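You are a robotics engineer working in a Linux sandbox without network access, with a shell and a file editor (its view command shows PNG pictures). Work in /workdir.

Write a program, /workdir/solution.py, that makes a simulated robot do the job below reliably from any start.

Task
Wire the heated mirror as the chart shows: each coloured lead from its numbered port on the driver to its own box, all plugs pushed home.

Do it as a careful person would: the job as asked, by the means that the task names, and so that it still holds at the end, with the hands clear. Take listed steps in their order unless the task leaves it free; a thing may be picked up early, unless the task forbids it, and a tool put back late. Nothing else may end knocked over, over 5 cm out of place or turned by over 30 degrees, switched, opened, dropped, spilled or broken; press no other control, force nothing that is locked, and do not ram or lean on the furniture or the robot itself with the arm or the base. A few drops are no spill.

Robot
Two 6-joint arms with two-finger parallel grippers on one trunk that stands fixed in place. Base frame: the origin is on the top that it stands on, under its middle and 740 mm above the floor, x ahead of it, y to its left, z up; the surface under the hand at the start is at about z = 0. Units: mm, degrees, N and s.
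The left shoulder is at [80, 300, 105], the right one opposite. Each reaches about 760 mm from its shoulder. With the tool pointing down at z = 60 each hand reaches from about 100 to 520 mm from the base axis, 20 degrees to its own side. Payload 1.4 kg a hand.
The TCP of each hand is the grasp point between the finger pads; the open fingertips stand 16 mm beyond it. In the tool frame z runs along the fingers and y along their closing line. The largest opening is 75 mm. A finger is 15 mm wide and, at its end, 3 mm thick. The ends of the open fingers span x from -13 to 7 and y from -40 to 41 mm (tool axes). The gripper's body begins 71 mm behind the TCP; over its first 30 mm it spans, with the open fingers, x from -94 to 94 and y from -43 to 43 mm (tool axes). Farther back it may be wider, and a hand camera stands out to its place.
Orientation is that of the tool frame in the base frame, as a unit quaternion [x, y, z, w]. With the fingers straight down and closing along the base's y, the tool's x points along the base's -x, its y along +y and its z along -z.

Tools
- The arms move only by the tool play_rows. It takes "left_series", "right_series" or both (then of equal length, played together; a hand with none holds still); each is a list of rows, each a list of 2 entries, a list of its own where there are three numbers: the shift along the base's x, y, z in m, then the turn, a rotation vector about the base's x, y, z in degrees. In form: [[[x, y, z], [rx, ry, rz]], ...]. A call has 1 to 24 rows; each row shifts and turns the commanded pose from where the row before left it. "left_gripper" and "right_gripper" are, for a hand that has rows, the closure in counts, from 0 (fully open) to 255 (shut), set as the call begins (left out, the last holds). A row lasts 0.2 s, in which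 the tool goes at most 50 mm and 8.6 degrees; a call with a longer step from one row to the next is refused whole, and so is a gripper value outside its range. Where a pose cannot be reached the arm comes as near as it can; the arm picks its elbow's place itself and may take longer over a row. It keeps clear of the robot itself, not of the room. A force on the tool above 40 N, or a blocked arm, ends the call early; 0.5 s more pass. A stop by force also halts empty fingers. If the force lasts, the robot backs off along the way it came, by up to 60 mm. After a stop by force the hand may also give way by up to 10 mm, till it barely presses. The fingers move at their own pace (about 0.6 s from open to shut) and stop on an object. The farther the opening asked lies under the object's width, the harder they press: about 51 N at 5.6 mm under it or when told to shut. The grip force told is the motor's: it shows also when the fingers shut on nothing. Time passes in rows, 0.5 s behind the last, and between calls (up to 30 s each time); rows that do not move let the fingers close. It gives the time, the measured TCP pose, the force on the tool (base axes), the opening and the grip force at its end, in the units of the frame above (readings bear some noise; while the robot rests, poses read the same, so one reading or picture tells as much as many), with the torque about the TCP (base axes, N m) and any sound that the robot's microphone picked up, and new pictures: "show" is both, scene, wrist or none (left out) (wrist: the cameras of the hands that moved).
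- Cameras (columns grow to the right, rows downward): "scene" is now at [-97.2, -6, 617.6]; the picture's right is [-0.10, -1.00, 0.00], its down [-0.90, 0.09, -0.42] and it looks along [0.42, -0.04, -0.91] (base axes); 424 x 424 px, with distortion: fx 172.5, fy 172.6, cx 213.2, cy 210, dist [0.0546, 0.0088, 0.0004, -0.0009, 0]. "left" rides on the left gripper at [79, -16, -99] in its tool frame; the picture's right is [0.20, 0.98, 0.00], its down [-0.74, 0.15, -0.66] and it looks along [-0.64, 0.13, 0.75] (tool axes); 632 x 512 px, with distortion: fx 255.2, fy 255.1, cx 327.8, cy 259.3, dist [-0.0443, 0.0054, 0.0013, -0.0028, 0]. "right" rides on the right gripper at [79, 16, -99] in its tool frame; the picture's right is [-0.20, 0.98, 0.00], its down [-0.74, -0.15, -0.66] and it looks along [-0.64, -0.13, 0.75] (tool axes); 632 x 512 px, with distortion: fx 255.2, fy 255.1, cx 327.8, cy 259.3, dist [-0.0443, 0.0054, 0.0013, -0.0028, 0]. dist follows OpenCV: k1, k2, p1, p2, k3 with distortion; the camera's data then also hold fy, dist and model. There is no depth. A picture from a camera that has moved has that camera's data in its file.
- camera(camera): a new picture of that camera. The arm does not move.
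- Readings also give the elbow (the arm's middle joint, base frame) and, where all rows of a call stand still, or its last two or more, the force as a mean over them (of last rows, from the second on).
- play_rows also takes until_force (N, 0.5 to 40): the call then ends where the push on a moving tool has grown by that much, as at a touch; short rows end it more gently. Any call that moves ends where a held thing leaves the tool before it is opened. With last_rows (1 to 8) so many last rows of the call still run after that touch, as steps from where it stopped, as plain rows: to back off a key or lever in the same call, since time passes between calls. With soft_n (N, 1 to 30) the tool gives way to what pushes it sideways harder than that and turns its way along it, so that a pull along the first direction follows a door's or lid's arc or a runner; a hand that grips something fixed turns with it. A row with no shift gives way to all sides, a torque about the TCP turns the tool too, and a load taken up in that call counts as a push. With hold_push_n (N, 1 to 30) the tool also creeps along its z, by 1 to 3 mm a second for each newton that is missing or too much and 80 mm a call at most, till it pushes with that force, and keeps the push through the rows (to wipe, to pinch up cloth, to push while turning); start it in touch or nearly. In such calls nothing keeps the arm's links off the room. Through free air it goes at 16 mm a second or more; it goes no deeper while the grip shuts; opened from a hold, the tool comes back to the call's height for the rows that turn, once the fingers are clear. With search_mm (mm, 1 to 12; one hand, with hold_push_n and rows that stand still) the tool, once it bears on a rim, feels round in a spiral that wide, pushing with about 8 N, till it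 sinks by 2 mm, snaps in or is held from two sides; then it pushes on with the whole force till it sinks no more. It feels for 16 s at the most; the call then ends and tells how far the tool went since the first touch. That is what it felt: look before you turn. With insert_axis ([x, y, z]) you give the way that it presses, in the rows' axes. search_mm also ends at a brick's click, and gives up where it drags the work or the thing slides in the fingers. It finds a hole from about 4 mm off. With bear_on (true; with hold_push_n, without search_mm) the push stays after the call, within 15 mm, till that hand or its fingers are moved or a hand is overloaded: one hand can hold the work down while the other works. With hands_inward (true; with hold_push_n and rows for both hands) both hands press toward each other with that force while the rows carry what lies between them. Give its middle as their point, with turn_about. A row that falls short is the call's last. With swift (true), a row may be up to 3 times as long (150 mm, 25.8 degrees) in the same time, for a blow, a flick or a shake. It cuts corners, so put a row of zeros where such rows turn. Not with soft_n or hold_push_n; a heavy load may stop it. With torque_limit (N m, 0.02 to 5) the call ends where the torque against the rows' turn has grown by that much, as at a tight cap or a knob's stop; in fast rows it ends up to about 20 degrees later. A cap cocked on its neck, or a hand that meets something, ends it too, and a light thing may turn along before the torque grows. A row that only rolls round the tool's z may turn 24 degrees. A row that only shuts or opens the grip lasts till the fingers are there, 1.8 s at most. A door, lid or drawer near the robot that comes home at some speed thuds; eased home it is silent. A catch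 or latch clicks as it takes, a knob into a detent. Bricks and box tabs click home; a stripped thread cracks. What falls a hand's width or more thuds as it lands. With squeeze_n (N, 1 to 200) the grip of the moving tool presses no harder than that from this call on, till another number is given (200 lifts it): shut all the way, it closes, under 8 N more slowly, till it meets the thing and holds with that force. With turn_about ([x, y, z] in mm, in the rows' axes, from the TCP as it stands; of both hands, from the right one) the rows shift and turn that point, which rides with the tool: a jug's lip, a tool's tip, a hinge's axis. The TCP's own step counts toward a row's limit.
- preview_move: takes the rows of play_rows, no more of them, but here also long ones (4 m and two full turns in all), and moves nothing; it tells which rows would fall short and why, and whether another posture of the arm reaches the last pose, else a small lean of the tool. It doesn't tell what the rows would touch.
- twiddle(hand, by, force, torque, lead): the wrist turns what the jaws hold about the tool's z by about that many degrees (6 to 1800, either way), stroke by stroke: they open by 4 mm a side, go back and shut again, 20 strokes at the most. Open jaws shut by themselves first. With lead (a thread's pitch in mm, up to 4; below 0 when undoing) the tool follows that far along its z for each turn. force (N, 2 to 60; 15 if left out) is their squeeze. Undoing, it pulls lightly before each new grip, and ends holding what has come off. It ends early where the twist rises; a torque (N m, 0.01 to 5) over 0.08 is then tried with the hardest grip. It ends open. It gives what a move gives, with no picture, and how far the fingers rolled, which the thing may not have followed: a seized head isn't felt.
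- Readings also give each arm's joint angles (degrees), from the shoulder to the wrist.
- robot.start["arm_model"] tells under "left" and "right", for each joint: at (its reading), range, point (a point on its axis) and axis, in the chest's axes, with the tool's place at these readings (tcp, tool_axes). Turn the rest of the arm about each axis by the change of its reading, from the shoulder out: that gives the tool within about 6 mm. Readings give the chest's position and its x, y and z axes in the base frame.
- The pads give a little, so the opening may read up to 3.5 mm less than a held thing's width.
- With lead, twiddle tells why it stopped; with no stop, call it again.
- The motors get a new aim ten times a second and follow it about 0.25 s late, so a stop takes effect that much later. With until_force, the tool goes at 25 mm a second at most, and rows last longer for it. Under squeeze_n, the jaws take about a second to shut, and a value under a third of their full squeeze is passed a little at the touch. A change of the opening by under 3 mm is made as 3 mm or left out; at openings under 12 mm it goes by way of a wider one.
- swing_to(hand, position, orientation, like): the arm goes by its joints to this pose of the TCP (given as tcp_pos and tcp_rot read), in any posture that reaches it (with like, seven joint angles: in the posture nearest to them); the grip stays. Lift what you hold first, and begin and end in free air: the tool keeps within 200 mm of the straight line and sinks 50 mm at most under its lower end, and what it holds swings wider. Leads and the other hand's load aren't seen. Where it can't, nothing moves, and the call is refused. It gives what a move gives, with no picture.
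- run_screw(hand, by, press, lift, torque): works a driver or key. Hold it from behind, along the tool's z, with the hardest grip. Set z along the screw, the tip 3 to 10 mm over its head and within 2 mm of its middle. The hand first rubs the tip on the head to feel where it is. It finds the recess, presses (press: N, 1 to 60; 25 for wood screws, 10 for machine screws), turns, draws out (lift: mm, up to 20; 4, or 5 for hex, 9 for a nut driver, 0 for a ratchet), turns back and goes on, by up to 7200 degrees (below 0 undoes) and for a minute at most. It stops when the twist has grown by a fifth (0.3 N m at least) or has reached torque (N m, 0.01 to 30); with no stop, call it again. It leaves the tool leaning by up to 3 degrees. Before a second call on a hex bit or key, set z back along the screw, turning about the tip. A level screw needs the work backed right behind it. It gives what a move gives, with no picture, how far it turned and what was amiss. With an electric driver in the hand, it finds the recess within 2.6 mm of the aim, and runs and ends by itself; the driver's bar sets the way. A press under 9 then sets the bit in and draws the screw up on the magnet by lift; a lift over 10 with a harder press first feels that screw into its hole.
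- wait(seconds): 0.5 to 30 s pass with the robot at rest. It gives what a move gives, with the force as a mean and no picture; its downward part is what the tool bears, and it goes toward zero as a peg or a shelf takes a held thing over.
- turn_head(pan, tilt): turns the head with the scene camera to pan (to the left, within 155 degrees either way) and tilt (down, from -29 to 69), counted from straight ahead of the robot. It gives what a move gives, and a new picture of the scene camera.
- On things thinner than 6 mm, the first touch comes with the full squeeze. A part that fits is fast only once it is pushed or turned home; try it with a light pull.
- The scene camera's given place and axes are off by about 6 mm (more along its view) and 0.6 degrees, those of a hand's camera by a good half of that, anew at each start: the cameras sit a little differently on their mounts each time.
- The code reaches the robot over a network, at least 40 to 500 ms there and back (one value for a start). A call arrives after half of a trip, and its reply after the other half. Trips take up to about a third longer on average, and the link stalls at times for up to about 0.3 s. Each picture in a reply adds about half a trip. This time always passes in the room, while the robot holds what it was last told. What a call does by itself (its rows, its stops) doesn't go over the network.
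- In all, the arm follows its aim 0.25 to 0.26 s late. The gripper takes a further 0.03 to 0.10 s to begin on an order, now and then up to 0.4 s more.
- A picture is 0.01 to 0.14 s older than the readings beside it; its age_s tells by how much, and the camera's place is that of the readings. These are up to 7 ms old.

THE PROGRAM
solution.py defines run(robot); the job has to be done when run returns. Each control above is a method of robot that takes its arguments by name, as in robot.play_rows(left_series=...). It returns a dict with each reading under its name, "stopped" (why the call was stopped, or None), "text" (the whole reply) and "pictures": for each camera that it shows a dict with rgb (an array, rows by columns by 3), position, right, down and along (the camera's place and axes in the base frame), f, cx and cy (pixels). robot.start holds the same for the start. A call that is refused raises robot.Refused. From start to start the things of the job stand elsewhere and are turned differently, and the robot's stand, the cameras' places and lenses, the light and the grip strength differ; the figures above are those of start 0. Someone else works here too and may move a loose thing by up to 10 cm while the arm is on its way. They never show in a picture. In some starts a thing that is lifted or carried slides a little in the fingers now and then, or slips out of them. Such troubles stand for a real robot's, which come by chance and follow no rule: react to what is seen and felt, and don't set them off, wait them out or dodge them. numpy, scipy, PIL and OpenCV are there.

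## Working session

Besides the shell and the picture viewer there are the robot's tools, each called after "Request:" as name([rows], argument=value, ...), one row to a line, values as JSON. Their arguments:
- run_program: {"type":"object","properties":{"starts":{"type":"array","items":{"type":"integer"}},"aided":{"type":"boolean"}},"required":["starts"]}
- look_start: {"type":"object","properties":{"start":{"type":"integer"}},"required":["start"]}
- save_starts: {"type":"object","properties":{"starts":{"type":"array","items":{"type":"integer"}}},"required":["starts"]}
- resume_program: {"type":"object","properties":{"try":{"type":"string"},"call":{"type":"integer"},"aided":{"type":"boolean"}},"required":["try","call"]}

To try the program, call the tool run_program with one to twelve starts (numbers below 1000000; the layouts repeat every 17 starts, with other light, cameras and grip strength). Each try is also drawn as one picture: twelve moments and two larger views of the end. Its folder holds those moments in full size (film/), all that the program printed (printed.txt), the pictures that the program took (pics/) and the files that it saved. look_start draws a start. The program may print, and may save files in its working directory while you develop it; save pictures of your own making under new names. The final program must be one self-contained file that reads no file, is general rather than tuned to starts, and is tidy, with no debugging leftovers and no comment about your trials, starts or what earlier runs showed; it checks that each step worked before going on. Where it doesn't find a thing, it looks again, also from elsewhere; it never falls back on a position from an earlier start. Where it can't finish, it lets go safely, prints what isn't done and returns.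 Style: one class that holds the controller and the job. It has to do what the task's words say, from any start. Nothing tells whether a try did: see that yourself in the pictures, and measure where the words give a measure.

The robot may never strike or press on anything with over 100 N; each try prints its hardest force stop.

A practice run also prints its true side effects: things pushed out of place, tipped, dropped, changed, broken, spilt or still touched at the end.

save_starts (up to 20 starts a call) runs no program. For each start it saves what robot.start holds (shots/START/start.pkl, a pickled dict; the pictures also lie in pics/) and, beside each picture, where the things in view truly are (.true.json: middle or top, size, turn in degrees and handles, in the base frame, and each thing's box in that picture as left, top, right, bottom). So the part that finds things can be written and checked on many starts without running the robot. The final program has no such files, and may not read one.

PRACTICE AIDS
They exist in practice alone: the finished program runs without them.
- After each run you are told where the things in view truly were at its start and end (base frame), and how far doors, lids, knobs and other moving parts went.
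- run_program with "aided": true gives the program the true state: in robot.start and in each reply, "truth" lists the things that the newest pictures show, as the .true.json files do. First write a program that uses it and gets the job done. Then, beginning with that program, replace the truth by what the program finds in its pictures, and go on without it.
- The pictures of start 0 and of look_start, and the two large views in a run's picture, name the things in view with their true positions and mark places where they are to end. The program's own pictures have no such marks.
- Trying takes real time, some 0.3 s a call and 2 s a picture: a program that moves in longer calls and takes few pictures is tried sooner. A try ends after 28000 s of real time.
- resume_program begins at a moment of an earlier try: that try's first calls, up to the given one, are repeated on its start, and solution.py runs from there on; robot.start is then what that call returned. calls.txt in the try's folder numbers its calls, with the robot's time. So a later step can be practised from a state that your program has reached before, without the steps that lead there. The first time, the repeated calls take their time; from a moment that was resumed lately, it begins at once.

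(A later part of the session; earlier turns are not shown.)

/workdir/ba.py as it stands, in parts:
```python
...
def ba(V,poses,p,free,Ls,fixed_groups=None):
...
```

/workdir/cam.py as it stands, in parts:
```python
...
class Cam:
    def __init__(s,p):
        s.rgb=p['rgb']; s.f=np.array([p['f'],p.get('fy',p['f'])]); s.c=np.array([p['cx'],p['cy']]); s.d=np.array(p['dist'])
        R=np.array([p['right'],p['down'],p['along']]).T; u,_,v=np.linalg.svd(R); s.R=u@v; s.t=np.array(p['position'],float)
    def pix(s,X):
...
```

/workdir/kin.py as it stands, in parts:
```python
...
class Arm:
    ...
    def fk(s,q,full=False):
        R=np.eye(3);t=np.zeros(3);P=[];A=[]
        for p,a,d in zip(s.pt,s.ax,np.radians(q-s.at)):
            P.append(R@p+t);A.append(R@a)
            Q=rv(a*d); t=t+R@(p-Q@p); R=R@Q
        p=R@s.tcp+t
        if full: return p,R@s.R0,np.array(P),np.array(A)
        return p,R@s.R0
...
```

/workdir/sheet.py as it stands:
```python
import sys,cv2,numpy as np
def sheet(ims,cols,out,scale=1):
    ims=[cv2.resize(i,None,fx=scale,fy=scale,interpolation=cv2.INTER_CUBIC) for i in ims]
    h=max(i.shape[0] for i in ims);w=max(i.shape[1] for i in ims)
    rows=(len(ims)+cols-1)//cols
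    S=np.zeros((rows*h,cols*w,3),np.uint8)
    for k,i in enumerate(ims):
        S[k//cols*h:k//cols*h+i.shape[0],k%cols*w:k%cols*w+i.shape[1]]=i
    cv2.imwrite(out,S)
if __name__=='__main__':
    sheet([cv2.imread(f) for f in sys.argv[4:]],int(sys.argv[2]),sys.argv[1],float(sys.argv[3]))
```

```bash
cd /workdir
cat > t7.py <<'E'
from ba import *
L=pickle.load(open('runs/003_start0/log.pkl','rb'))
V=[Cam(p) for n,t,k,o in L for c,p in o.get('pictures',{}).items()]
p,poses=pickle.load(open('ba1.pkl','rb'));V2,P2=pickle.load(open('views12.pkl','rb'));V+=V2[::2];poses+=P2[::2]
free='px0 t0 tp tw ty dx0 dx1 dy h hz hz2 hz3 p1 p2 lx0 lx1 ly lw sx sw sy0 sy1 rb rs my mx mx1 fil'.split()
ba(V,poses,p,free,[3,3,2,2,2,2,2])
pickle.dump((p,poses),open('ba2.pkl','wb'))
E
python3 t7.py | tail -1
cat > part_a.py <<'E'
"""Wires the heated mirror as its chart shows.

Each plug is carried onto the mirror, laid down and taken again until a hand holds it the right way round
for its socket. The hand's camera then measures the mirror and the held plug and steers the pin into the hole.
Units: mm, degrees, N. Poses are 4 x 4 matrices.
"""
from types import SimpleNamespace

import cv2
import numpy as np
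from numpy.linalg import inv, norm
from scipy.spatial.transform import Rotation

# The mirror in its own frame: origin on the table under its middle, x toward the driver, z up.
GLASS_Z = 12.0
GLASS_HALF = (139.0, 199.0)
PAD = (-110.0, 20.0, 100.0)
TRACE_FIRST, TRACE_PITCH, TRACE_WIDTH, TRACE_TURN = 6.7, 12.97, 3.75, 87.85
BOXES = np.array([[[77.8, -90, GLASS_Z], [123.5, 90, 53]],
                  [[80, 132, GLASS_Z], [116, 178, 53]], [[80, -178, GLASS_Z], [116, -132, 53]],
                  [[-107, 129.5, GLASS_Z], [-63, 179, 53]], [[-107, -179, GLASS_Z], [-63, -129.5, 53]]])
SOCKET_Z = 33.0
# Mouth (x, y), heading of a pin going in, radius of the hole.
SOCKETS = {'1': (77.8, 63, 0, 2.9), '2': (77.8, 21, 0, 2.0), '3': (77.8, -21, 0, 2.9), '4': (77.8, -63, 0, 2.9),
           'LAMP A': (80, 155, 0, 2.9), 'LAMP B': (80, -155, 0, 2.9),
           'HEATER': (-85, 129.5, 90, 2.9), 'SENSOR': (-85, -129.5, -90, 2.0)}

# A plug in its own frame: origin in the middle of its body, x along the pin.
BODY = np.array([13.0, 6.5, 6.5])
BODY_FILLET = 1.2
PIN_LENGTH = {'yellow': 10.0, 'red': 10.0, 'green': 10.0, 'blue': 14.0}
COLOURS = tuple(PIN_LENGTH)


def frame(rotation=None, place=(0, 0, 0)):
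    pose = np.eye(4)
    if rotation is not None:
        pose[:3, :3] = rotation
    pose[:3, 3] = place
    return pose


def shifted(x=0.0, y=0.0, z=0.0):
    return frame(None, (x, y, z))


def turned(x=0.0, y=0.0, z=0.0):
    """The turn with this rotation vector."""
    return frame(cv2.Rodrigues(np.radians([x, y, z]).astype(float))[0])


def flat_pose(x, y, z, heading):
    return shifted(x, y, z) @ turned(z=heading)


def turn_of(pose):
    return Rotation.from_matrix(pose[:3, :3]).as_rotvec(degrees=True)


def heading_of(vector):
    return np.degrees(np.arctan2(vector[1], vector[0]))


def wrapped(angle):
    return (angle + 180) % 360 - 180


def moved(pose, points):
    return np.asarray(points, float) @ pose[:3, :3].T + pose[:3, 3]


def socket_pose(name):
    x, y, heading, _ = SOCKETS[name]
    return flat_pose(x, y, SOCKET_Z, heading)


# ---------------------------------------------------------------- pictures

def make_view(picture):
    """A picture with its lens and its read pose, white-balanced."""
    rgb = cv2.GaussianBlur(picture['rgb'].astype(np.float32), (0, 0), 0.6) + 4
    some = rgb[::4, ::4].reshape(-1, 3)
    some = some[(some[:, 1] > 70) & (some.max(1) < 245)]
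    chroma = np.log(some / some[:, 1:2])
    grey = np.array([0.08, 0, -0.12])
    for width in (0.16, 0.1):
        near = norm(chroma - grey, axis=1) < width
        if near.sum() > 200:
            grey = np.median(chroma[near], axis=0)
    axes = Rotation.from_matrix(np.array([picture['right'], picture['down'], picture['along']]).T).as_matrix()
    return SimpleNamespace(rgb=rgb / np.exp(grey).astype(np.float32), pose=frame(axes, picture['position']),
                           f=np.array([picture['f'], picture.get('fy', picture['f'])]),
                           c=np.array([picture['cx'], picture['cy']]),
                           dist=np.array(picture.get('dist', np.zeros(5)), float), masks={})


def project(view, points):
    """Pixels of points given in the camera's frame."""
    depth = np.maximum(points[..., 2], 1e-3)
    x, y = points[..., 0] / depth, points[..., 1] / depth
    r = np.minimum(x * x + y * y, 5)
    k1, k2, p1, p2, k3 = view.dist
    gain = 1 + r * (k1 + r * (k2 + r * k3))
    bent = [x * gain + 2 * p1 * x * y + p2 * (r + 2 * x * x), y * gain + p1 * (r + 2 * y * y) + 2 * p2 * x * y]
    return np.clip(np.stack(bent, -1) * view.f + view.c, -3000, 3000)


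def on_plane(view, camera, pixels, height):
    """Where the rays of these pixels meet a level plane; nan for rays that do not go down."""
    matrix = np.array([[view.f[0], 0, view.c[0]], [0, view.f[1], view.c[1]], [0, 0, 1]])
    flat = cv2.undistortPoints(np.array(pixels, float).reshape(-1, 1, 2), matrix, view.dist).reshape(-1, 2)
    rays = np.c_[flat, np.ones(len(flat))] @ camera[:3, :3].T
    drop = np.where(rays[:, 2] < -0.15, rays[:, 2], np.nan)
    return camera[:3, 3] + rays * ((height - camera[2, 3]) / drop)[:, None]


def sample(image, pixels, outside=0.0):
    pixels = np.asarray(pixels, np.float32)
    grid = pixels if pixels.ndim == 3 else pixels[None]
    values = cv2.remap(image, grid[..., 0], grid[..., 1], cv2.INTER_LINEAR, borderValue=(outside,) * 3)
    return values if pixels.ndim == 3 else values[0]


def colour_mask(view, colour):
    """How much each pixel has a lead's colour, 0 to 1. Grey, wood and copper give 0."""
    if colour not in view.masks:
        a, b = np.log(view.rgb[..., 0] / view.rgb[..., 1]), np.log(view.rgb[..., 2] / view.rgb[..., 1])
        off_wood = 0.8 * a + 0.6 * b
        amount = {'red': np.minimum(off_wood / 0.7, (0.35 - b) / 0.2),
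                  'green': np.minimum(-a / 0.55, (0.15 - b) / 0.45),
                  'yellow': np.minimum(-off_wood / 0.38, (a + 0.25) / 0.25),
                  'blue': np.minimum(b / 0.45, (0.1 - a) / 0.35)}[colour]
        lit = np.clip((view.rgb.max(2) - 22) / 20, 0, 1)
        view.masks[colour] = np.clip((amount - 0.15) / 0.7, 0, 1) * lit
    return view.masks[colour]


def colour_strength(view, colour):
    """A lead's colour as a linear mix of the channels, so that its edges lie true whatever is behind them."""
    mix = {'red': (0.46, -1, 0.54), 'blue': (-0.4, -0.6, 1)}.get(colour, (-0.46, 1, -0.54))
    return np.maximum(view.rgb @ np.array(mix, np.float32), 0)


# ---------------------------------------------------------------- fitting outlines to pictures
# An outline has a row for each edge sample: point, direction of the edge, direction in which the image
# rises across it, and the image's channel.

def edge_samples(start, end, rising, channel, count):
    start, end = np.array(start, float), np.array(end, float)
    along = (end - start) / norm(end - start)
    return [[*(start + part * (end - start)), *along, *rising, channel] for part in (np.arange(count) + 0.5) / count]


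def rounded_box_outline(low, high, fillet, eye, spacing):
    """The silhouette of a box with rounded edges as seen from eye."""
    low, high = np.array(low) + fillet, np.array(high) - fillet
    parts = []
    for axis in range(3):
        first, second = (axis + 1) % 3, (axis + 2) % 3
        count = int(np.ceil((high[axis] - low[axis]) / spacing))
        for a, b in ((-1, -1), (-1, 1), (1, -1), (1, 1)):
            points = np.zeros((count, 3))
            points[:, axis] = low[axis] + (np.arange(count) + 0.5) / count * (high[axis] - low[axis])
            points[:, first], points[:, second] = (high if a > 0 else low)[first], (high if b > 0 else low)[second]
            out = np.zeros(3)
            out[first], out[second] = eye[second] - points[0, second], points[0, first] - eye[first]
            out *= np.sign(out[first] * a + out[second] * b) / (norm(out) + 1e-9)
            if min(out[first] * a, out[second] * b) > 0:
                parts.append(np.c_[points + fillet * out, np.tile([*np.eye(3)[axis], *-out, 0], (count, 1))])
    return np.concatenate(parts) if parts else np.zeros((0, 10))


def behind_boxes(points, eye):
    way = eye - points[:, None]
    way = np.where(np.abs(way) < 1e-9, 1e-9, way)
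    a, b = (BOXES[:, 0] + 1.2 - points[:, None]) / way, (BOXES[:, 1] - 1.2 - points[:, None]) / way
    enter, leave = np.minimum(a, b).max(2), np.maximum(a, b).min(2)
    return ((leave > np.maximum(enter, 0)) & (enter < 1)).any(1)


def find_edges(view, image, outline, pose, reach):
    """Seeks each sample's edge within reach pixels. Gives the points, their pixels, normals and weights."""
    seen = moved(pose, outline[:, :3])
    pixels = project(view, seen)
    along = project(view, seen + outline[:, 3:6] @ pose[:3, :3].T) - pixels
    rising = project(view, seen + outline[:, 6:9] @ pose[:3, :3].T) - pixels
    normals = along[:, ::-1] * [-1, 1] / (norm(along, axis=1)[:, None] + 1e-9)
    spread = (normals * rising).sum(1)
    inside = ((pixels > 4) & (pixels < np.array(image.shape[1::-1]) - 5)).all(1)
    use = inside & (seen[:, 2] > 30) & (np.abs(spread) > 0.12)
    if not use.any():
        return np.zeros((0, 3)), np.zeros((0, 2)), np.zeros((0, 2)), np.zeros(0)
    pixels, normals = pixels[use], normals[use] * np.sign(spread[use])[:, None]
    steps = np.arange(-reach - 1.5, reach + 1.6, 0.5)
    rows = np.arange(len(pixels))
    profile = sample(image, pixels[:, None] + steps[None, :, None] * normals[:, None])
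    if profile.ndim == 3:
        profile = profile[rows, :, outline[use, 9].astype(int)]
    slope = profile[:, 4:] - profile[:, :-4]
    before, middle, after, steps = slope[:, :-2], slope[:, 1:-1], slope[:, 2:], steps[3:-3]
    peaks = np.where((middle >= before) & (middle > after), middle, 0)
    best = (np.minimum(peaks, 0.3) * np.exp(-0.5 * (steps / reach) ** 2)).argmax(1)
    a, b, c = before[rows, best], middle[rows, best], after[rows, best]
    offset = steps[best] + 0.5 * np.clip(0.5 * (a - c) / np.minimum(a - 2 * b + c, -1e-6), -1, 1)
    weights = np.clip((peaks[rows, best] - 0.04) / 0.12, 0, 1)
    return outline[use, :3], pixels + offset[:, None] * normals, normals, weights


def fit_outline(view, image, outline, pose, reaches, doubt, anchor=None):
    """Moves a thing's pose in the camera's frame till its outline lies on the image's edges.

    doubt is how far (three shifts, three turns, in the thing's axes) it may lie from anchor.
    Gives the pose, the number of samples that fit and the number in view.
    """
    anchor = pose if anchor is None else anchor
    stiffness = 1 / np.r_[doubt[:3], np.radians(doubt[3:])] ** 2
    for reach in reaches:
        points, pixels, normals, weights = find_edges(view, image, outline, pose, reach)
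        if len(points) < 6:
            return pose, 0.0, len(points)
        for _ in range(2):
            seen = moved(pose, points)
            miss = ((project(view, seen) - pixels) * normals).sum(1)
            scaled = normals * view.f / seen[:, 2:]
            pull = np.c_[scaled, -(scaled * seen[:, :2]).sum(1) / seen[:, 2]] @ pose[:3, :3]
            jacobian = np.c_[pull, np.cross(points, pull)]
            trust = weights / (1 + (miss / (0.5 * reach)) ** 2) ** 2 / (0.35 * reach) ** 2
            off = inv(anchor) @ pose
            off = np.r_[off[:3, 3], cv2.Rodrigues(off[:3, :3])[0].ravel()]
            step = -np.linalg.solve(jacobian.T @ (jacobian * trust[:, None]) + np.diag(stiffness),
                                    jacobian.T @ (trust * miss) + stiffness * off)
            pose = pose @ frame(cv2.Rodrigues(step[3:])[0], step[:3])
    return pose, float((weights * np.exp(-0.5 * miss ** 2)).sum()), len(points)


# ---------------------------------------------------------------- the mirror

def mirror_markings():
    """The pad's border and traces, the holes and the glass's rim. Channel 0 is brightness, 1 is orangeness."""
    near, far, half = PAD
    z, w = GLASS_Z, TRACE_WIDTH / 2
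    rows = edge_samples((far, -half, z), (far, half, z), (-1, 0, 0), 0, 30)
    rows += edge_samples((near, -half, z), (near, half, z), (1, 0, 0), 0, 30)
    for side in (1, -1):
        rows += edge_samples((near, side * half, z), (far, side * half, z), (0, -side, 0), 0, 26)
        rim_x, rim_y = side * GLASS_HALF[0], side * GLASS_HALF[1]
        rows += edge_samples((rim_x, -190, z), (rim_x, 190, z), (side, 0, 0), 1, 20)
        rows += edge_samples((-130, rim_y, z + 2), (130, rim_y, z + 2), (0, side, 0), 1, 14)
        for index in range(9):
            x = TRACE_FIRST - index * TRACE_PITCH
            rows += edge_samples((x + side * w, -82, z), (x + side * w, 82, z), (-side, 0, 0), 1, 12)
            y = TRACE_TURN * (1 if index % 2 else -1) + side * w
            if index < 8:
                rows += edge_samples((x - 3, y, z), (x - TRACE_PITCH + 3, y, z), (0, -side, 0), 1, 2)
    for name, (_, _, _, radius) in SOCKETS.items():
        pose = socket_pose(name)
        for angle in np.arange(8) * np.pi / 4:
            out = pose[:3, :3] @ [0, np.cos(angle), np.sin(angle)]
            rows.append([*(pose[:3, 3] + radius * out), *np.cross(pose[:3, 0], out), *out, 0])
    return np.array(rows)


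MARKINGS = mirror_markings()


def mirror_outline(pose):
    eye = inv(pose)[:3, 3]
    boxes = np.concatenate([rounded_box_outline(low - [0, 0, 8], high, 3.0, eye, 12) for low, high in BOXES])
    outline = np.r_[MARKINGS, boxes[boxes[:, 2] > GLASS_Z + 3]]
    return outline[~behind_boxes(outline[:, :3], eye)]


def mirror_image(view):
    red, blue = view.rgb[..., 0], view.rgb[..., 2]
    return np.dstack([np.log(view.rgb.mean(2) + 4), 2.5 * (red - blue) / (red + blue + 8)])


def fit_mirror(view, guess, spread):
    """The mirror's pose in the camera's frame, sought up to spread mm round the guess, and the fit's counts."""
    image, outline, doubt = mirror_image(view), mirror_outline(guess), np.array([25, 25, 15, 5, 5, 5])
    offsets = np.arange(-spread, spread + 0.1, 6.5)
    starts = [guess @ shifted(x, y) for x in offsets for y in offsets]
    if len(starts) > 1:
        rough = [fit_outline(view, image, outline[::2], start, (8, 5, 3), doubt) for start in starts]
        starts = [pose for pose, _, _ in sorted(rough, key=lambda fit: -fit[1])[:3]]
    fits = [fit_outline(view, image, outline, start, (6, 4, 3, 2), doubt) for start in starts]
    pose = max(fits, key=lambda fit: fit[1])[0]
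    return fit_outline(view, image, mirror_outline(pose), pose, (2, 1.5), doubt)


# ---------------------------------------------------------------- plugs

BODY_CORNERS = np.array([[x, y, z] for x in (-1, 1) for y in (-1, 1) for z in (-1, 1)]) * (BODY - 0.4)
ROUND = np.array([[0, np.cos(angle), np.sin(angle)] for angle in np.arange(8) * np.pi / 4])


def taper(start, end, start_radius, end_radius):
    return np.r_[ROUND * start_radius + [start, 0, 0], ROUND * end_radius + [end, 0, 0]]


TAIL = taper(-BODY[0], -BODY[0] - 20, 3.6, 1.9)


def covered(view, pose, solid, pixels, margin):
    """Which pixels lie within margin of a convex solid's picture."""
    hull = cv2.convexHull(project(view, moved(pose, solid)).astype(np.float32))
    return np.array([cv2.pointPolygonTest(hull, (float(u), float(v)), True) > -margin for u, v in pixels], bool)


def plug_outline(view, pose, colour, blinds=()):
    """The silhouette of a plug's body but for what its tail, its pin or the blinds cover."""
    outline = rounded_box_outline(-BODY, BODY, BODY_FILLET, inv(pose)[:3, 3], 1.5)
    pixels = project(view, moved(pose, outline[:, :3]))
    hidden = covered(view, pose, TAIL, pixels, 1.0)
    if inv(pose)[0, 3] > BODY[0]:
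        hidden |= covered(view, pose, taper(BODY[0], BODY[0] + PIN_LENGTH[colour], 2.7, 2.7), pixels, 1.0)
    for blind in blinds:
        hidden |= covered(view, np.eye(4), blind, pixels, 1.0)
    return outline[~hidden]


def fit_plug(view, colour, guess, doubt, reaches=(5, 4, 3, 2, 1.5), blinds=()):
    """A plug's pose in the camera's frame, and the share of its outline that fits."""
    strength = colour_strength(view, colour)
    level = np.median(sample(strength, project(view, moved(guess, BODY_CORNERS * 0.4))))
    image = 0.4 * np.minimum(strength / max(level, 12), 1.5)
    pose, share = guess, 0.0
    for part in (reaches[:-2], reaches[-2:]):
        outline = plug_outline(view, pose, colour, blinds)
        pose, good, count = fit_outline(view, image, outline, pose, part, np.array(doubt, float), guess)
        share = good / max(count, 12)
    return pose, share


def plug_likeness(view, colour, pose, slack):
    """How well a plug's shape at this pose matches the colour mask, and the best shift of it in pixels."""
    solids = [project(view, moved(pose, solid)) for solid in (BODY_CORNERS, TAIL)]
    pin = project(view, moved(pose, taper(BODY[0] + 2, BODY[0] + 12, 3, 3)))
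    low = np.floor(np.concatenate(solids + [pin]).min(0)) - 4
    size = (np.ceil(np.concatenate(solids + [pin]).max(0)) + 4 - low).astype(int)
    if size.max() > 260:
        return -1.0, np.zeros(2)

    def drawn(points):
        corners = cv2.convexHull(np.round((points - low) * 8).astype(np.int32))
        return cv2.fillConvexPoly(np.zeros(size[::-1], np.uint8), corners, 255, cv2.LINE_8, 3) > 0

    body, tail = drawn(solids[0]), drawn(solids[1])
    shape = body | tail
    rim = (cv2.dilate(body.astype(np.uint8), np.ones((7, 7))) > 0) | drawn(pin)
    template = (shape - 0.6 * (rim & ~shape)).astype(np.float32)
    patch = cv2.warpAffine(colour_mask(view, colour), np.array([[1, 0, slack - low[0]], [0, 1, slack - low[1]]]),
                           tuple(int(side) + 2 * slack for side in size))
    match = cv2.matchTemplate(patch, template, cv2.TM_CCORR)
    _, best, _, place = cv2.minMaxLoc(match)
    return (2 * best - shape.sum()) / body.sum(), np.array(place) - slack


def find_plugs(view, camera, colour, floor, most=4):
    """The plugs of a colour that lie in view, best first. camera and the poses are in a level frame in which
    floor(point) is the height of the ground."""
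    mask = colour_mask(view, colour)
    depth = cv2.GaussianBlur(cv2.distanceTransform((mask > 0.5).astype(np.uint8), cv2.DIST_L2, 5), (0, 0), 1.0)
    rows, columns = np.nonzero((depth >= cv2.dilate(depth, np.ones((5, 5)))) & (depth > 1.8))
    if not len(rows):
        return []
    peaks = np.c_[columns, rows].astype(float)
    places = on_plane(view, camera, peaks, GLASS_Z + 4)
    distances = norm(places - camera[:3, 3], axis=1)
    radii = depth[rows, columns] * moved(inv(camera), places)[:, 2] / view.f[0]
    order = [i for i in np.argsort(distances - 20 * radii) if 3.6 < radii[i] < 14 and distances[i] < 480]
    plugs, tried = [], []
    for index in order:
        if len(tried) >= 3 * most or any(norm(places[index] - other) < 12 for other in tried):
            continue
        tried.append(places[index])
        height = floor(places[index]) + BODY[2]
        place = on_plane(view, camera, peaks[index], height)[0]
        slack = int(2 + 7 * view.f[0] / distances[index])
        tries = [(*plug_likeness(view, colour, inv(camera) @ flat_pose(*place, heading), slack), heading)
                 for heading in range(0, 360, 12)]
        likeness, offset, heading = max(tries, key=lambda item: item[0])
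        if likeness < 0.05:
            continue
        guess = inv(camera) @ flat_pose(*on_plane(view, camera, peaks[index] + offset, height)[0], heading)
        pose, share = fit_plug(view, colour, guess, (8, 8, 3, 4, 4, 15))
        likeness = plug_likeness(view, colour, pose, 1)[0]
        plug = SimpleNamespace(pose=camera @ pose, share=share, likeness=likeness, distance=distances[index])
        if share > 0.4 and likeness > 0.25:
            plugs.append(plug)
    plugs.sort(key=lambda plug: -plug.share - plug.likeness)
    return [plug for i, plug in enumerate(plugs)
            if all(norm(plug.pose[:3, 3] - other.pose[:3, 3]) > 12 for other in plugs[:i])][:most]
E
cat > dv.py <<'E'
import pickle,json,time,glob
from part_a import *
import part_a as A
from sheet import sheet
np.set_printoptions(precision=1,suppress=True,linewidth=170)
def bgr(v,sc=1): return cv2.resize(np.clip(v.rgb[...,::-1],0,255).astype(np.uint8),None,fx=sc,fy=sc,interpolation=cv2.INTER_CUBIC)
def dots(im,uv,sc,col,r=1):
    for u in uv: cv2.circle(im,tuple(((u+.5)*sc-.5).round().astype(int)),r,col,-1)
def drawplug(im,v,pose,c,sc,blinds=()):
    dots(im,project(v,moved(pose,plug_outline(v,pose,c,blinds)[:,:3])),sc,(255,0,255));dots(im,project(v,moved(pose,[[A.BODY[0]+PIN_LENGTH[c],0,0]])),sc,(255,255,0),2)
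def drawmirror(im,v,pose,sc): dots(im,project(v,moved(pose,mirror_outline(pose)[:,:3])),sc,(0,200,0))
def p6(T): return np.r_[T[:3,3],Rotation.from_matrix(T[:3,:3]).as_euler('xyz',degrees=True)]
def tcp(o,h): return frame(Rotation.from_quat(o[h+'_tcp_rot']).as_matrix(),o[h+'_tcp_pos'])
E
cat > t8.py <<'E'
from dv import *
ims=[]
for s in range(17):
    d=pickle.load(open(f'shots/{s}/start.pkl','rb'))
    for h in('left','right'):
        v=make_view(d['pictures'][h]);T=[t for t in json.load(open(f'shots/{s}/pics/000_{h}.true.json'))['things'] if 'plug' in t['name']];im=bgr(v,1.5);n=0
        for c in COLOURS:
            for p in find_plugs(v,v.pose,c,lambda p:8):
                e=[np.r_[p.pose[:3,3]-t['centre'],wrapped(heading_of(p.pose[:,0])-t['yaw']+90)] for t in T if t['name'][:3]==c[:3]]
                print(s,h,c,'%.2f %.2f %d'%(p.share,p.likeness,p.distance),min(e,key=norm) if e else ('FALSE',p.pose[:3,3]));drawplug(im,v,inv(v.pose)@p.pose,c,1.5);n+=1
        if n:ims.append(im[:450])
sheet(ims[:6],2,'v/a.png')
E
time python3 t8.py
```

```text
{'top': 12.0, 'px0': -110.04, 'px1': 20.0, 'py': 100.0, 't0': 6.69, 'tp': 12.96, 'tw': 3.72, 'ty': 87.89, 'te': 86.82, 'dx0': 77.45, 'dx1': 122.31, 'dy': 90.1, 'h': 53.44, 'hz': 33.33, 'p1': 62.98, 'p2': 20.98, 'lx0': 79.68, 'lx1': 115.0, 'ly': 154.91, 'lw': 23.77, 'sx': -84.79, 'sw': 21.92, 'sy0': 129.31, 'sy1': 178.57, 'rb': 2.88, 'rs': 2.01, 'my': 199.11, 'mx': 138.95, 'fil': 3.61, 'sz': 15.79, 'sy': 188.44, 'shw': 3.95, 'sl': 128.26, 'hz2': 32.9, 'hz3': 33.72, 'mx1': 137.17}
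0 right yellow 0.80 0.86 249 [ -3.9 -11.9  -3.2  -0.4]
0 right yellow 0.78 0.76 237 [ -2.8 -10.9  -2.4   2.1]
0 right red 0.92 0.87 232 [ -1.8 -11.1  -1.    1.6]
0 right red 0.90 0.89 235 [ -0.9 -11.5  -0.4   0.2]
2 left red 0.42 0.34 337 [245.3 429.8  -0.3  36.6]
4 left green 0.70 0.75 270 [-10.3 -21.9  -5.6  -0.4]
4 left blue 0.81 0.84 243 [ -7.4 -20.9  -5.1  -1.5]
4 left blue 0.68 0.86 241 [ -6.5 -22.1  -5.6  -1.5]
5 right red 0.46 0.43 312 [299.9 418.4  -0.4 -46.5]
6 left green 0.72 1.06 230 [-4.8  2.4 -2.8 -0.6]
6 left green 0.73 1.04 212 [-3.3  6.2  5.5 -1.3]
6 left blue 0.98 1.08 196 [ 2.4  4.4  0.3 -1.7]
6 left blue 0.85 1.05 199 [ 1.2  3.2 -1.8 -1.7]
6 right yellow 0.83 1.03 232 [-3.4 -6.3  4.2  3.6]
6 right yellow 0.71 1.02 215 [-2.4 -4.2  3.1  2.8]
6 right red 0.96 1.07 203 [ 1.4 -2.9 -3.9  1.5]
6 right red 0.90 1.06 204 [-0.2 -1.5 -3.   2.7]
10 left green 0.75 1.06 242 [-0.2 -0.4 -4.3  0.4]
10 left green 0.64 1.06 220 [-0.5  1.4 -2.3 -0.2]
10 left blue 0.97 1.09 198 [ 2.8  3.6 -0.4 -0.3]
10 left blue 0.72 1.10 205 [2.3 4.8 4.3 0.3]
12 left green 0.92 1.02 211 [-2.7  8.4 -0.7 -0.2]
12 left green 0.70 0.97 218 [-3.2  8.5 -1.7  0.3]
12 left blue 0.93 1.00 212 [ 1.5  8.5 -2.3 -0.4]
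12 left blue 0.80 1.02 223 [ 1.4 10.3 -1.8 -0.5]
13 left red 0.53 0.31 331 [295.4 385.6  -0.4  86.2]
16 left green 0.63 0.61 275 [10.6 14.4 -2.2  3.4]
16 left blue 0.92 0.88 256 [ 7.6 16.2 -0.1  3.6]
16 left blue 0.87 0.88 259 [ 5.9 17.5 -1.6  3.9]
real	0m6.944s
user	0m6.779s
sys	0m0.199s
```

```bash
cd /workdir; cat > t9.py <<'E'
from dv import *
L=pickle.load(open('runs/004_start0/log.pkl','rb'))
o=L[-1][3];v=make_view(o['pictures']['left']);M=flat_pose(288,-26,0,-11)
t=time.time();m,g,n=fit_mirror(v,inv(v.pose)@M,19.5);print(g,n,time.time()-t)
cam=inv(m)
for L2 in (12.5,13,13.5,14,14.5,15):
  for w in (6.3,6.5,6.7):
    A.BODY[:]=L2,w,w
    p=find_plugs(v,cam,'green',lambda p:12)[0];P=flat_pose(*p.pose[:2,3],18.5,heading_of(p.pose[:,0]))
    pose,sh=fit_plug(v,'green',m@P,(5,5,.05,.1,.1,10))
    print(L2,w,'%.3f'%sh,p6(cam@pose),'free %.3f'%p.share,p6(p.pose))
# fingertips
def tips(v):
    g=np.log(v.rgb.mean(2));out=[]
    return g
for h,sg in(('left',-1),('right',1)):
  R=[]
  for s in range(17):
    d=pickle.load(open(f'shots/{s}/start.pkl','rb'));v=make_view(d['pictures'][h]);C=inv(tcp(d,h))@v.pose
    g=v.rgb.max(2);res=[]
    for y in(39,-39):
        u=project(v,moved(inv(C),[0,y,15]));x0,y0=(u-15).astype(int);pt=g[y0:y0+40,x0:x0+30]
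        m=pt<75;n,lab=cv2.connectedComponents(m.astype(np.uint8));k=np.bincount(lab[-1][lab[-1]>0],minlength=1).argmax();yy,xx=np.nonzero(lab==k)
        top=yy.min();res+=[xx[yy<=top+1].mean()+x0-u[0],top+y0-u[1]]
    print(h,s,C[:3,3],np.array(res))
E
python3 t9.py
```

```text
343.65496010720517 516 0.17890238761901855
12.5 6.3 0.757 [-28.2  81.1  18.5  -0.    0.  144.9] free 0.861 [-27.5  81.9  21.5  -4.7   0.7 144.7]
12.5 6.5 0.826 [-28.3  81.   18.5  -0.    0.  144.5] free 0.834 [-28.   81.2  19.3  -1.6   0.5 144.6]
12.5 6.7 0.807 [-28.3  81.   18.5   0.    0.  144.4] free 0.834 [-28.4  80.8  17.8   1.9   0.5 144.6]
13 6.3 0.756 [-27.8  80.8  18.5  -0.    0.  144.7] free 0.985 [-25.6  83.1  26.8   0.5   1.3 144.9]
13 6.5 0.825 [-27.8  80.8  18.5  -0.    0.  144.5] free 0.987 [-25.6  83.1  26.7   4.7   1.1 144.9]
13 6.7 0.810 [-27.9  80.7  18.5   0.    0.  144.4] free 0.987 [-25.6  83.   26.3   7.9   1.4 145.1]
13.5 6.3 0.856 [-27.3  80.6  18.5  -0.    0.  145.1] free 0.990 [-26.3  81.7  22.8  -3.1   0.2 144.5]
13.5 6.5 0.941 [-27.4  80.5  18.5  -0.    0.  144.6] free 0.990 [-26.4  81.5  22.1   1.    0.3 144.6]
13.5 6.7 0.933 [-27.3  80.4  18.5   0.    0.  144.7] free 0.989 [-26.5  81.4  21.6   4.7   0.7 144.7]
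14 6.3 0.898 [-27.2  80.2  18.5  -0.   -0.  144.1] free 0.986 [-27.3  80.1  18.1  -7.8  -1.4 143.9]
14 6.5 0.968 [-27.1  80.2  18.5  -0.   -0.  144.5] free 0.984 [-27.4  79.8  17.1  -3.3  -0.1 144.4]
14 6.7 0.961 [-27.1  80.2  18.5   0.   -0.  144.2] free 0.986 [-27.6  79.5  16.4   0.8   0.3 144.6]
14.5 6.3 0.796 [-26.7  79.9  18.5  -0.   -0.  144.7] free 0.959 [-27.5  79.9  17.4  -8.3   4.3 146.4]
14.5 6.5 0.834 [-26.6  79.9  18.5  -0.    0.  144.5] free 0.972 [-28.2  78.9  14.3  -5.9   1.2 145. ]
14.5 6.7 0.822 [-26.6  79.9  18.5   0.    0.  144.3] free 0.982 [-28.5  78.   12.   -2.7  -1.2 143.9]
15 6.3 0.757 [-26.2  79.6  18.5  -0.   -0.  144.5] free 0.826 [-25.7  80.5  21.3  -4.6  -1.6 143.9]
15 6.5 0.804 [-26.2  79.6  18.5  -0.    0.  144.5] free 0.915 [-28.1  78.9  14.3  -5.8   5.9 146.9]
15 6.7 0.782 [-26.2  79.6  18.5   0.    0.  144.3] free 0.953 [-28.7  78.   11.5  -3.2   4.  146.1]
left 0 [ 78.8 -16.5 -99.6] [ 8.1 -5.2  8.1 -6.3]
left 1 [ 78.3 -15.8 -99.7] [  8.1  -8.2  -4.  -13.3]
left 2 [ 79.6 -16.7 -99.8] [ 12.4 -11.    6.  -14.4]
left 3 [ 79.6 -16.1 -99.4] [ -2.9  -9.7  -6.4 -11.2]
left 4 [ 78.8 -16.4 -99.9] [ 1.  -7.8 -2.9 -9.2]
left 5 [ 78.5 -15.5 -99.7] [  9.3  -7.7   3.  -10.9]
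left 6 [ 78.6 -15.9 -99.6] [ 3.  -1.8 -0.9 -4. ]
left 7 [  78.8  -16.8 -100.2] [  3.3  -9.2  -1.7 -11.2]
left 8 [ 78.8 -15.5 -99.8] [ 7.3 -8.   3.4 -9.1]
left 9 [ 79.2 -16.3 -99.7] [ 1.8 -6.4 -2.5 -8.7]
left 10 [  78.6  -16.6 -100. ] [ 4.2 -2.1 -3.2 -3.6]
left 11 [ 78.8 -16.  -99.5] [  5.6 -13.5  -4.5 -15.5]
left 12 [ 79.8 -16.3 -99.7] [ 5.8 -6.  -2.7 -8.5]
left 13 [ 79.3 -15.9 -99.7] [-3.5 -2.7 -2.7 -3. ]
left 14 [ 79.4 -16.1 -99.8] [ 13.7  -8.8  11.4 -12.4]
left 15 [ 79.1 -16.1 -99.4] [ 2.9 -6.3 -0.6 -7.6]
left 16 [ 79.4 -16.1 -99.8] [  8.1 -10.7   2.  -11.9]
right 0 [ 78.5  15.1 -99.9] [-1.8 -4.7 -5.  -2.4]
right 1 [ 77.8  16.8 -99.5] [-4.6 -9.6 -3.7 -9.6]
right 2 [  80.6   16.2 -100.1] [ -1.9 -14.5  -4.8 -12.9]
right 3 [  79.8   18.  -100. ] [ 9.7 -5.9  0.7 -4.3]
right 4 [  78.6   15.4 -100.1] [-11.   -4.1  -9.2  -3.8]
right 5 [ 78.3  17.8 -99.8] [ 4.4 -6.7  2.6 -5.5]
right 6 [  77.2   17.1 -100. ] [ -1.7 -15.2   5.  -11.2]
right 7 [ 78.4  14.9 -99.9] [ -7.6 -15.3 -12.1 -11.8]
right 8 [  78.    18.  -100.1] [ 2.9 -1.5 -1.3 -3.2]
right 9 [  80.5   15.9 -100.2] [-1.  -4.4 -3.5 -3.6]
right 10 [  77.9   15.6 -100.1] [-1.1  2.5 -7.   2.4]
right 11 [ 77.8  16.8 -99.8] [ 4.1 -4.7  1.7 -3.5]
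right 12 [ 80.6  16.3 -99.7] [ 1.1 -5.6 -3.6 -4.2]
right 13 [ 78.9  17.5 -99.9] [  0.4 -11.6  -3.6 -10.2]
right 14 [ 79.6  17.4 -99.9] [ -2.3 -10.8  -3.2  -9.5]
right 15 [ 78.8  17.4 -99.7] [ 7.1 -4.5  4.2 -5.1]
right 16 [ 80.   17.8 -99.7] [  2.9 -13.5  -8.  -10.2]
```

```bash
cd /workdir; sed -i 's/^BODY = np.array(\[13.0, 6.5, 6.5\])/BODY = np.array([14.0, 6.5, 6.5])/' part_a.py
cat > t10.py <<'E'
from dv import *
from kin import Arm
from scipy.optimize import least_squares
L=pickle.load(open('runs/003_start0/log.pkl','rb'))+pickle.load(open('runs/004_start0/log.pkl','rb'))[-5:];st=pickle.load(open('shots/0/start.pkl','rb'))
M=flat_pose(288,-26,0,-11)
for h in('left','right'):
    arm=Arm(st,h);D=[]
    for n,t,k,o in L:
        if h in o.get('pictures',{}):
            v=make_view(o['pictures'][h]);m,g,c=fit_mirror(v,inv(v.pose)@M,19.5);q=np.array(o[h+'_joint angles'])[arm.idx]
            p,R,P,Ax=arm.fk(q,True);D.append((M@inv(m),v.pose,P,Ax))
            if h=='left':print(round(g),c,p-o[h+'_tcp_pos'],p6(inv(tcp(o,h))@v.pose)[:3])
    for sag in(0,1):
        rows=[];rhs=[]
        for true,read,P,Ax in D:
            x=read[:3,3];J=np.r_[np.cross(Ax,x-P).T*np.pi/180,Ax.T];lever=np.cross(x-P,[0,0,-1]);tq=(lever*Ax).sum(1)/300
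            J=np.c_[J,np.r_[read[:3,:3],np.zeros((3,3))],np.r_[np.zeros((3,3)),read[:3,:3]],sag*J*tq]
            e=np.r_[true[:3,3]-x,turn_of(true@inv(read))];w=np.array([1,1,1,4,4,4]);rows.append(J*w[:,None]);rhs.append(e*w)
        Am=np.concatenate(rows);b=np.concatenate(rhs);pr=1/np.r_[[2]*6,[3]*3,[.4]*3,[.5]*6]**2
        x=np.linalg.solve(Am.T@Am+np.diag(pr),Am.T@b);r=(b-Am@x).reshape(-1,6)/w
        print(h,x,'\n rms',np.sqrt((r**2).mean(0)).round(2).tolist(),np.abs(r).max(0))
E
python3 t10.py
```

```text
184 220 [-0.2 -0.1 -0.1] [ 79.  -16.8 -99.6]
230 266 [-0.1 -0.1 -0.1] [ 78.7 -16.9 -99.4]
222 256 [ 0.2 -0.4 -0.1] [ 79.1 -16.5 -99.5]
375 419 [ 0.3  0.1 -0.3] [ 78.8 -16.7 -99.6]
237 276 [-0.  -0.3 -0. ] [ 79.1 -16.9 -99.6]
423 482 [ 0.4 -0.2 -0.1] [ 78.8 -16.2 -99.9]
456 520 [ 0.  -0.4  0.3] [ 78.4 -16.3 -99.8]
204 233 [-0.1 -0.2 -0.4] [ 78.7 -16.7 -99.4]
311 514 [ 0.1 -0.3  0.1] [ 79.  -16.2 -99.8]
258 486 [ 0.2 -0.3  0.1] [ 78.8 -15.9 -99.4]
245 480 [-0.1  0.1 -0.1] [ 78.9 -15.9 -99.8]
253 480 [ 0.3  0.1 -0.2] [ 78.9 -16.  -99.8]
344 516 [-0.2 -0.1 -0.3] [ 78.9 -15.9 -99.5]
left [ 0.8 -0.9  1.  -0.8  1.4  2.8 -2.6 -1.6 -1.6 -0.2 -0.1 -0.1  0.   0.   0.   0.   0.   0. ] 
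 rms [0.91, 0.82, 1.16, 0.1, 0.22, 0.13] [1.6 1.8 2.1 0.2 0.4 0.3]
left [ 0.8 -1.   1.3 -0.6  1.4  2.8 -2.7 -1.7 -1.3 -0.2 -0.1 -0.1  0.   0.1 -0.5  0.3 -0.1  0. ] 
 rms [0.9, 0.81, 1.01, 0.11, 0.22, 0.13] [1.5 1.8 1.8 0.2 0.4 0.3]
right [-0.9  1.4 -1.2  1.9 -0.5 -0.3  0.7 -3.6 -0.8 -0.1  0.1  0.1  0.   0.   0.   0.   0.   0. ] 
 rms [1.44, 1.28, 1.65, 0.15, 0.33, 0.13] [2.7 2.1 2.7 0.2 0.7 0.2]
right [-0.9  1.7 -1.7  1.9 -0.3 -0.4  0.8 -3.9 -1.6  0.1  0.2  0.1  0.  -0.3  0.6  0.5 -0.2  0. ] 
 rms [1.23, 1.18, 1.48, 0.09, 0.31, 0.13] [2.5 1.8 2.6 0.2 0.7 0.2]
```

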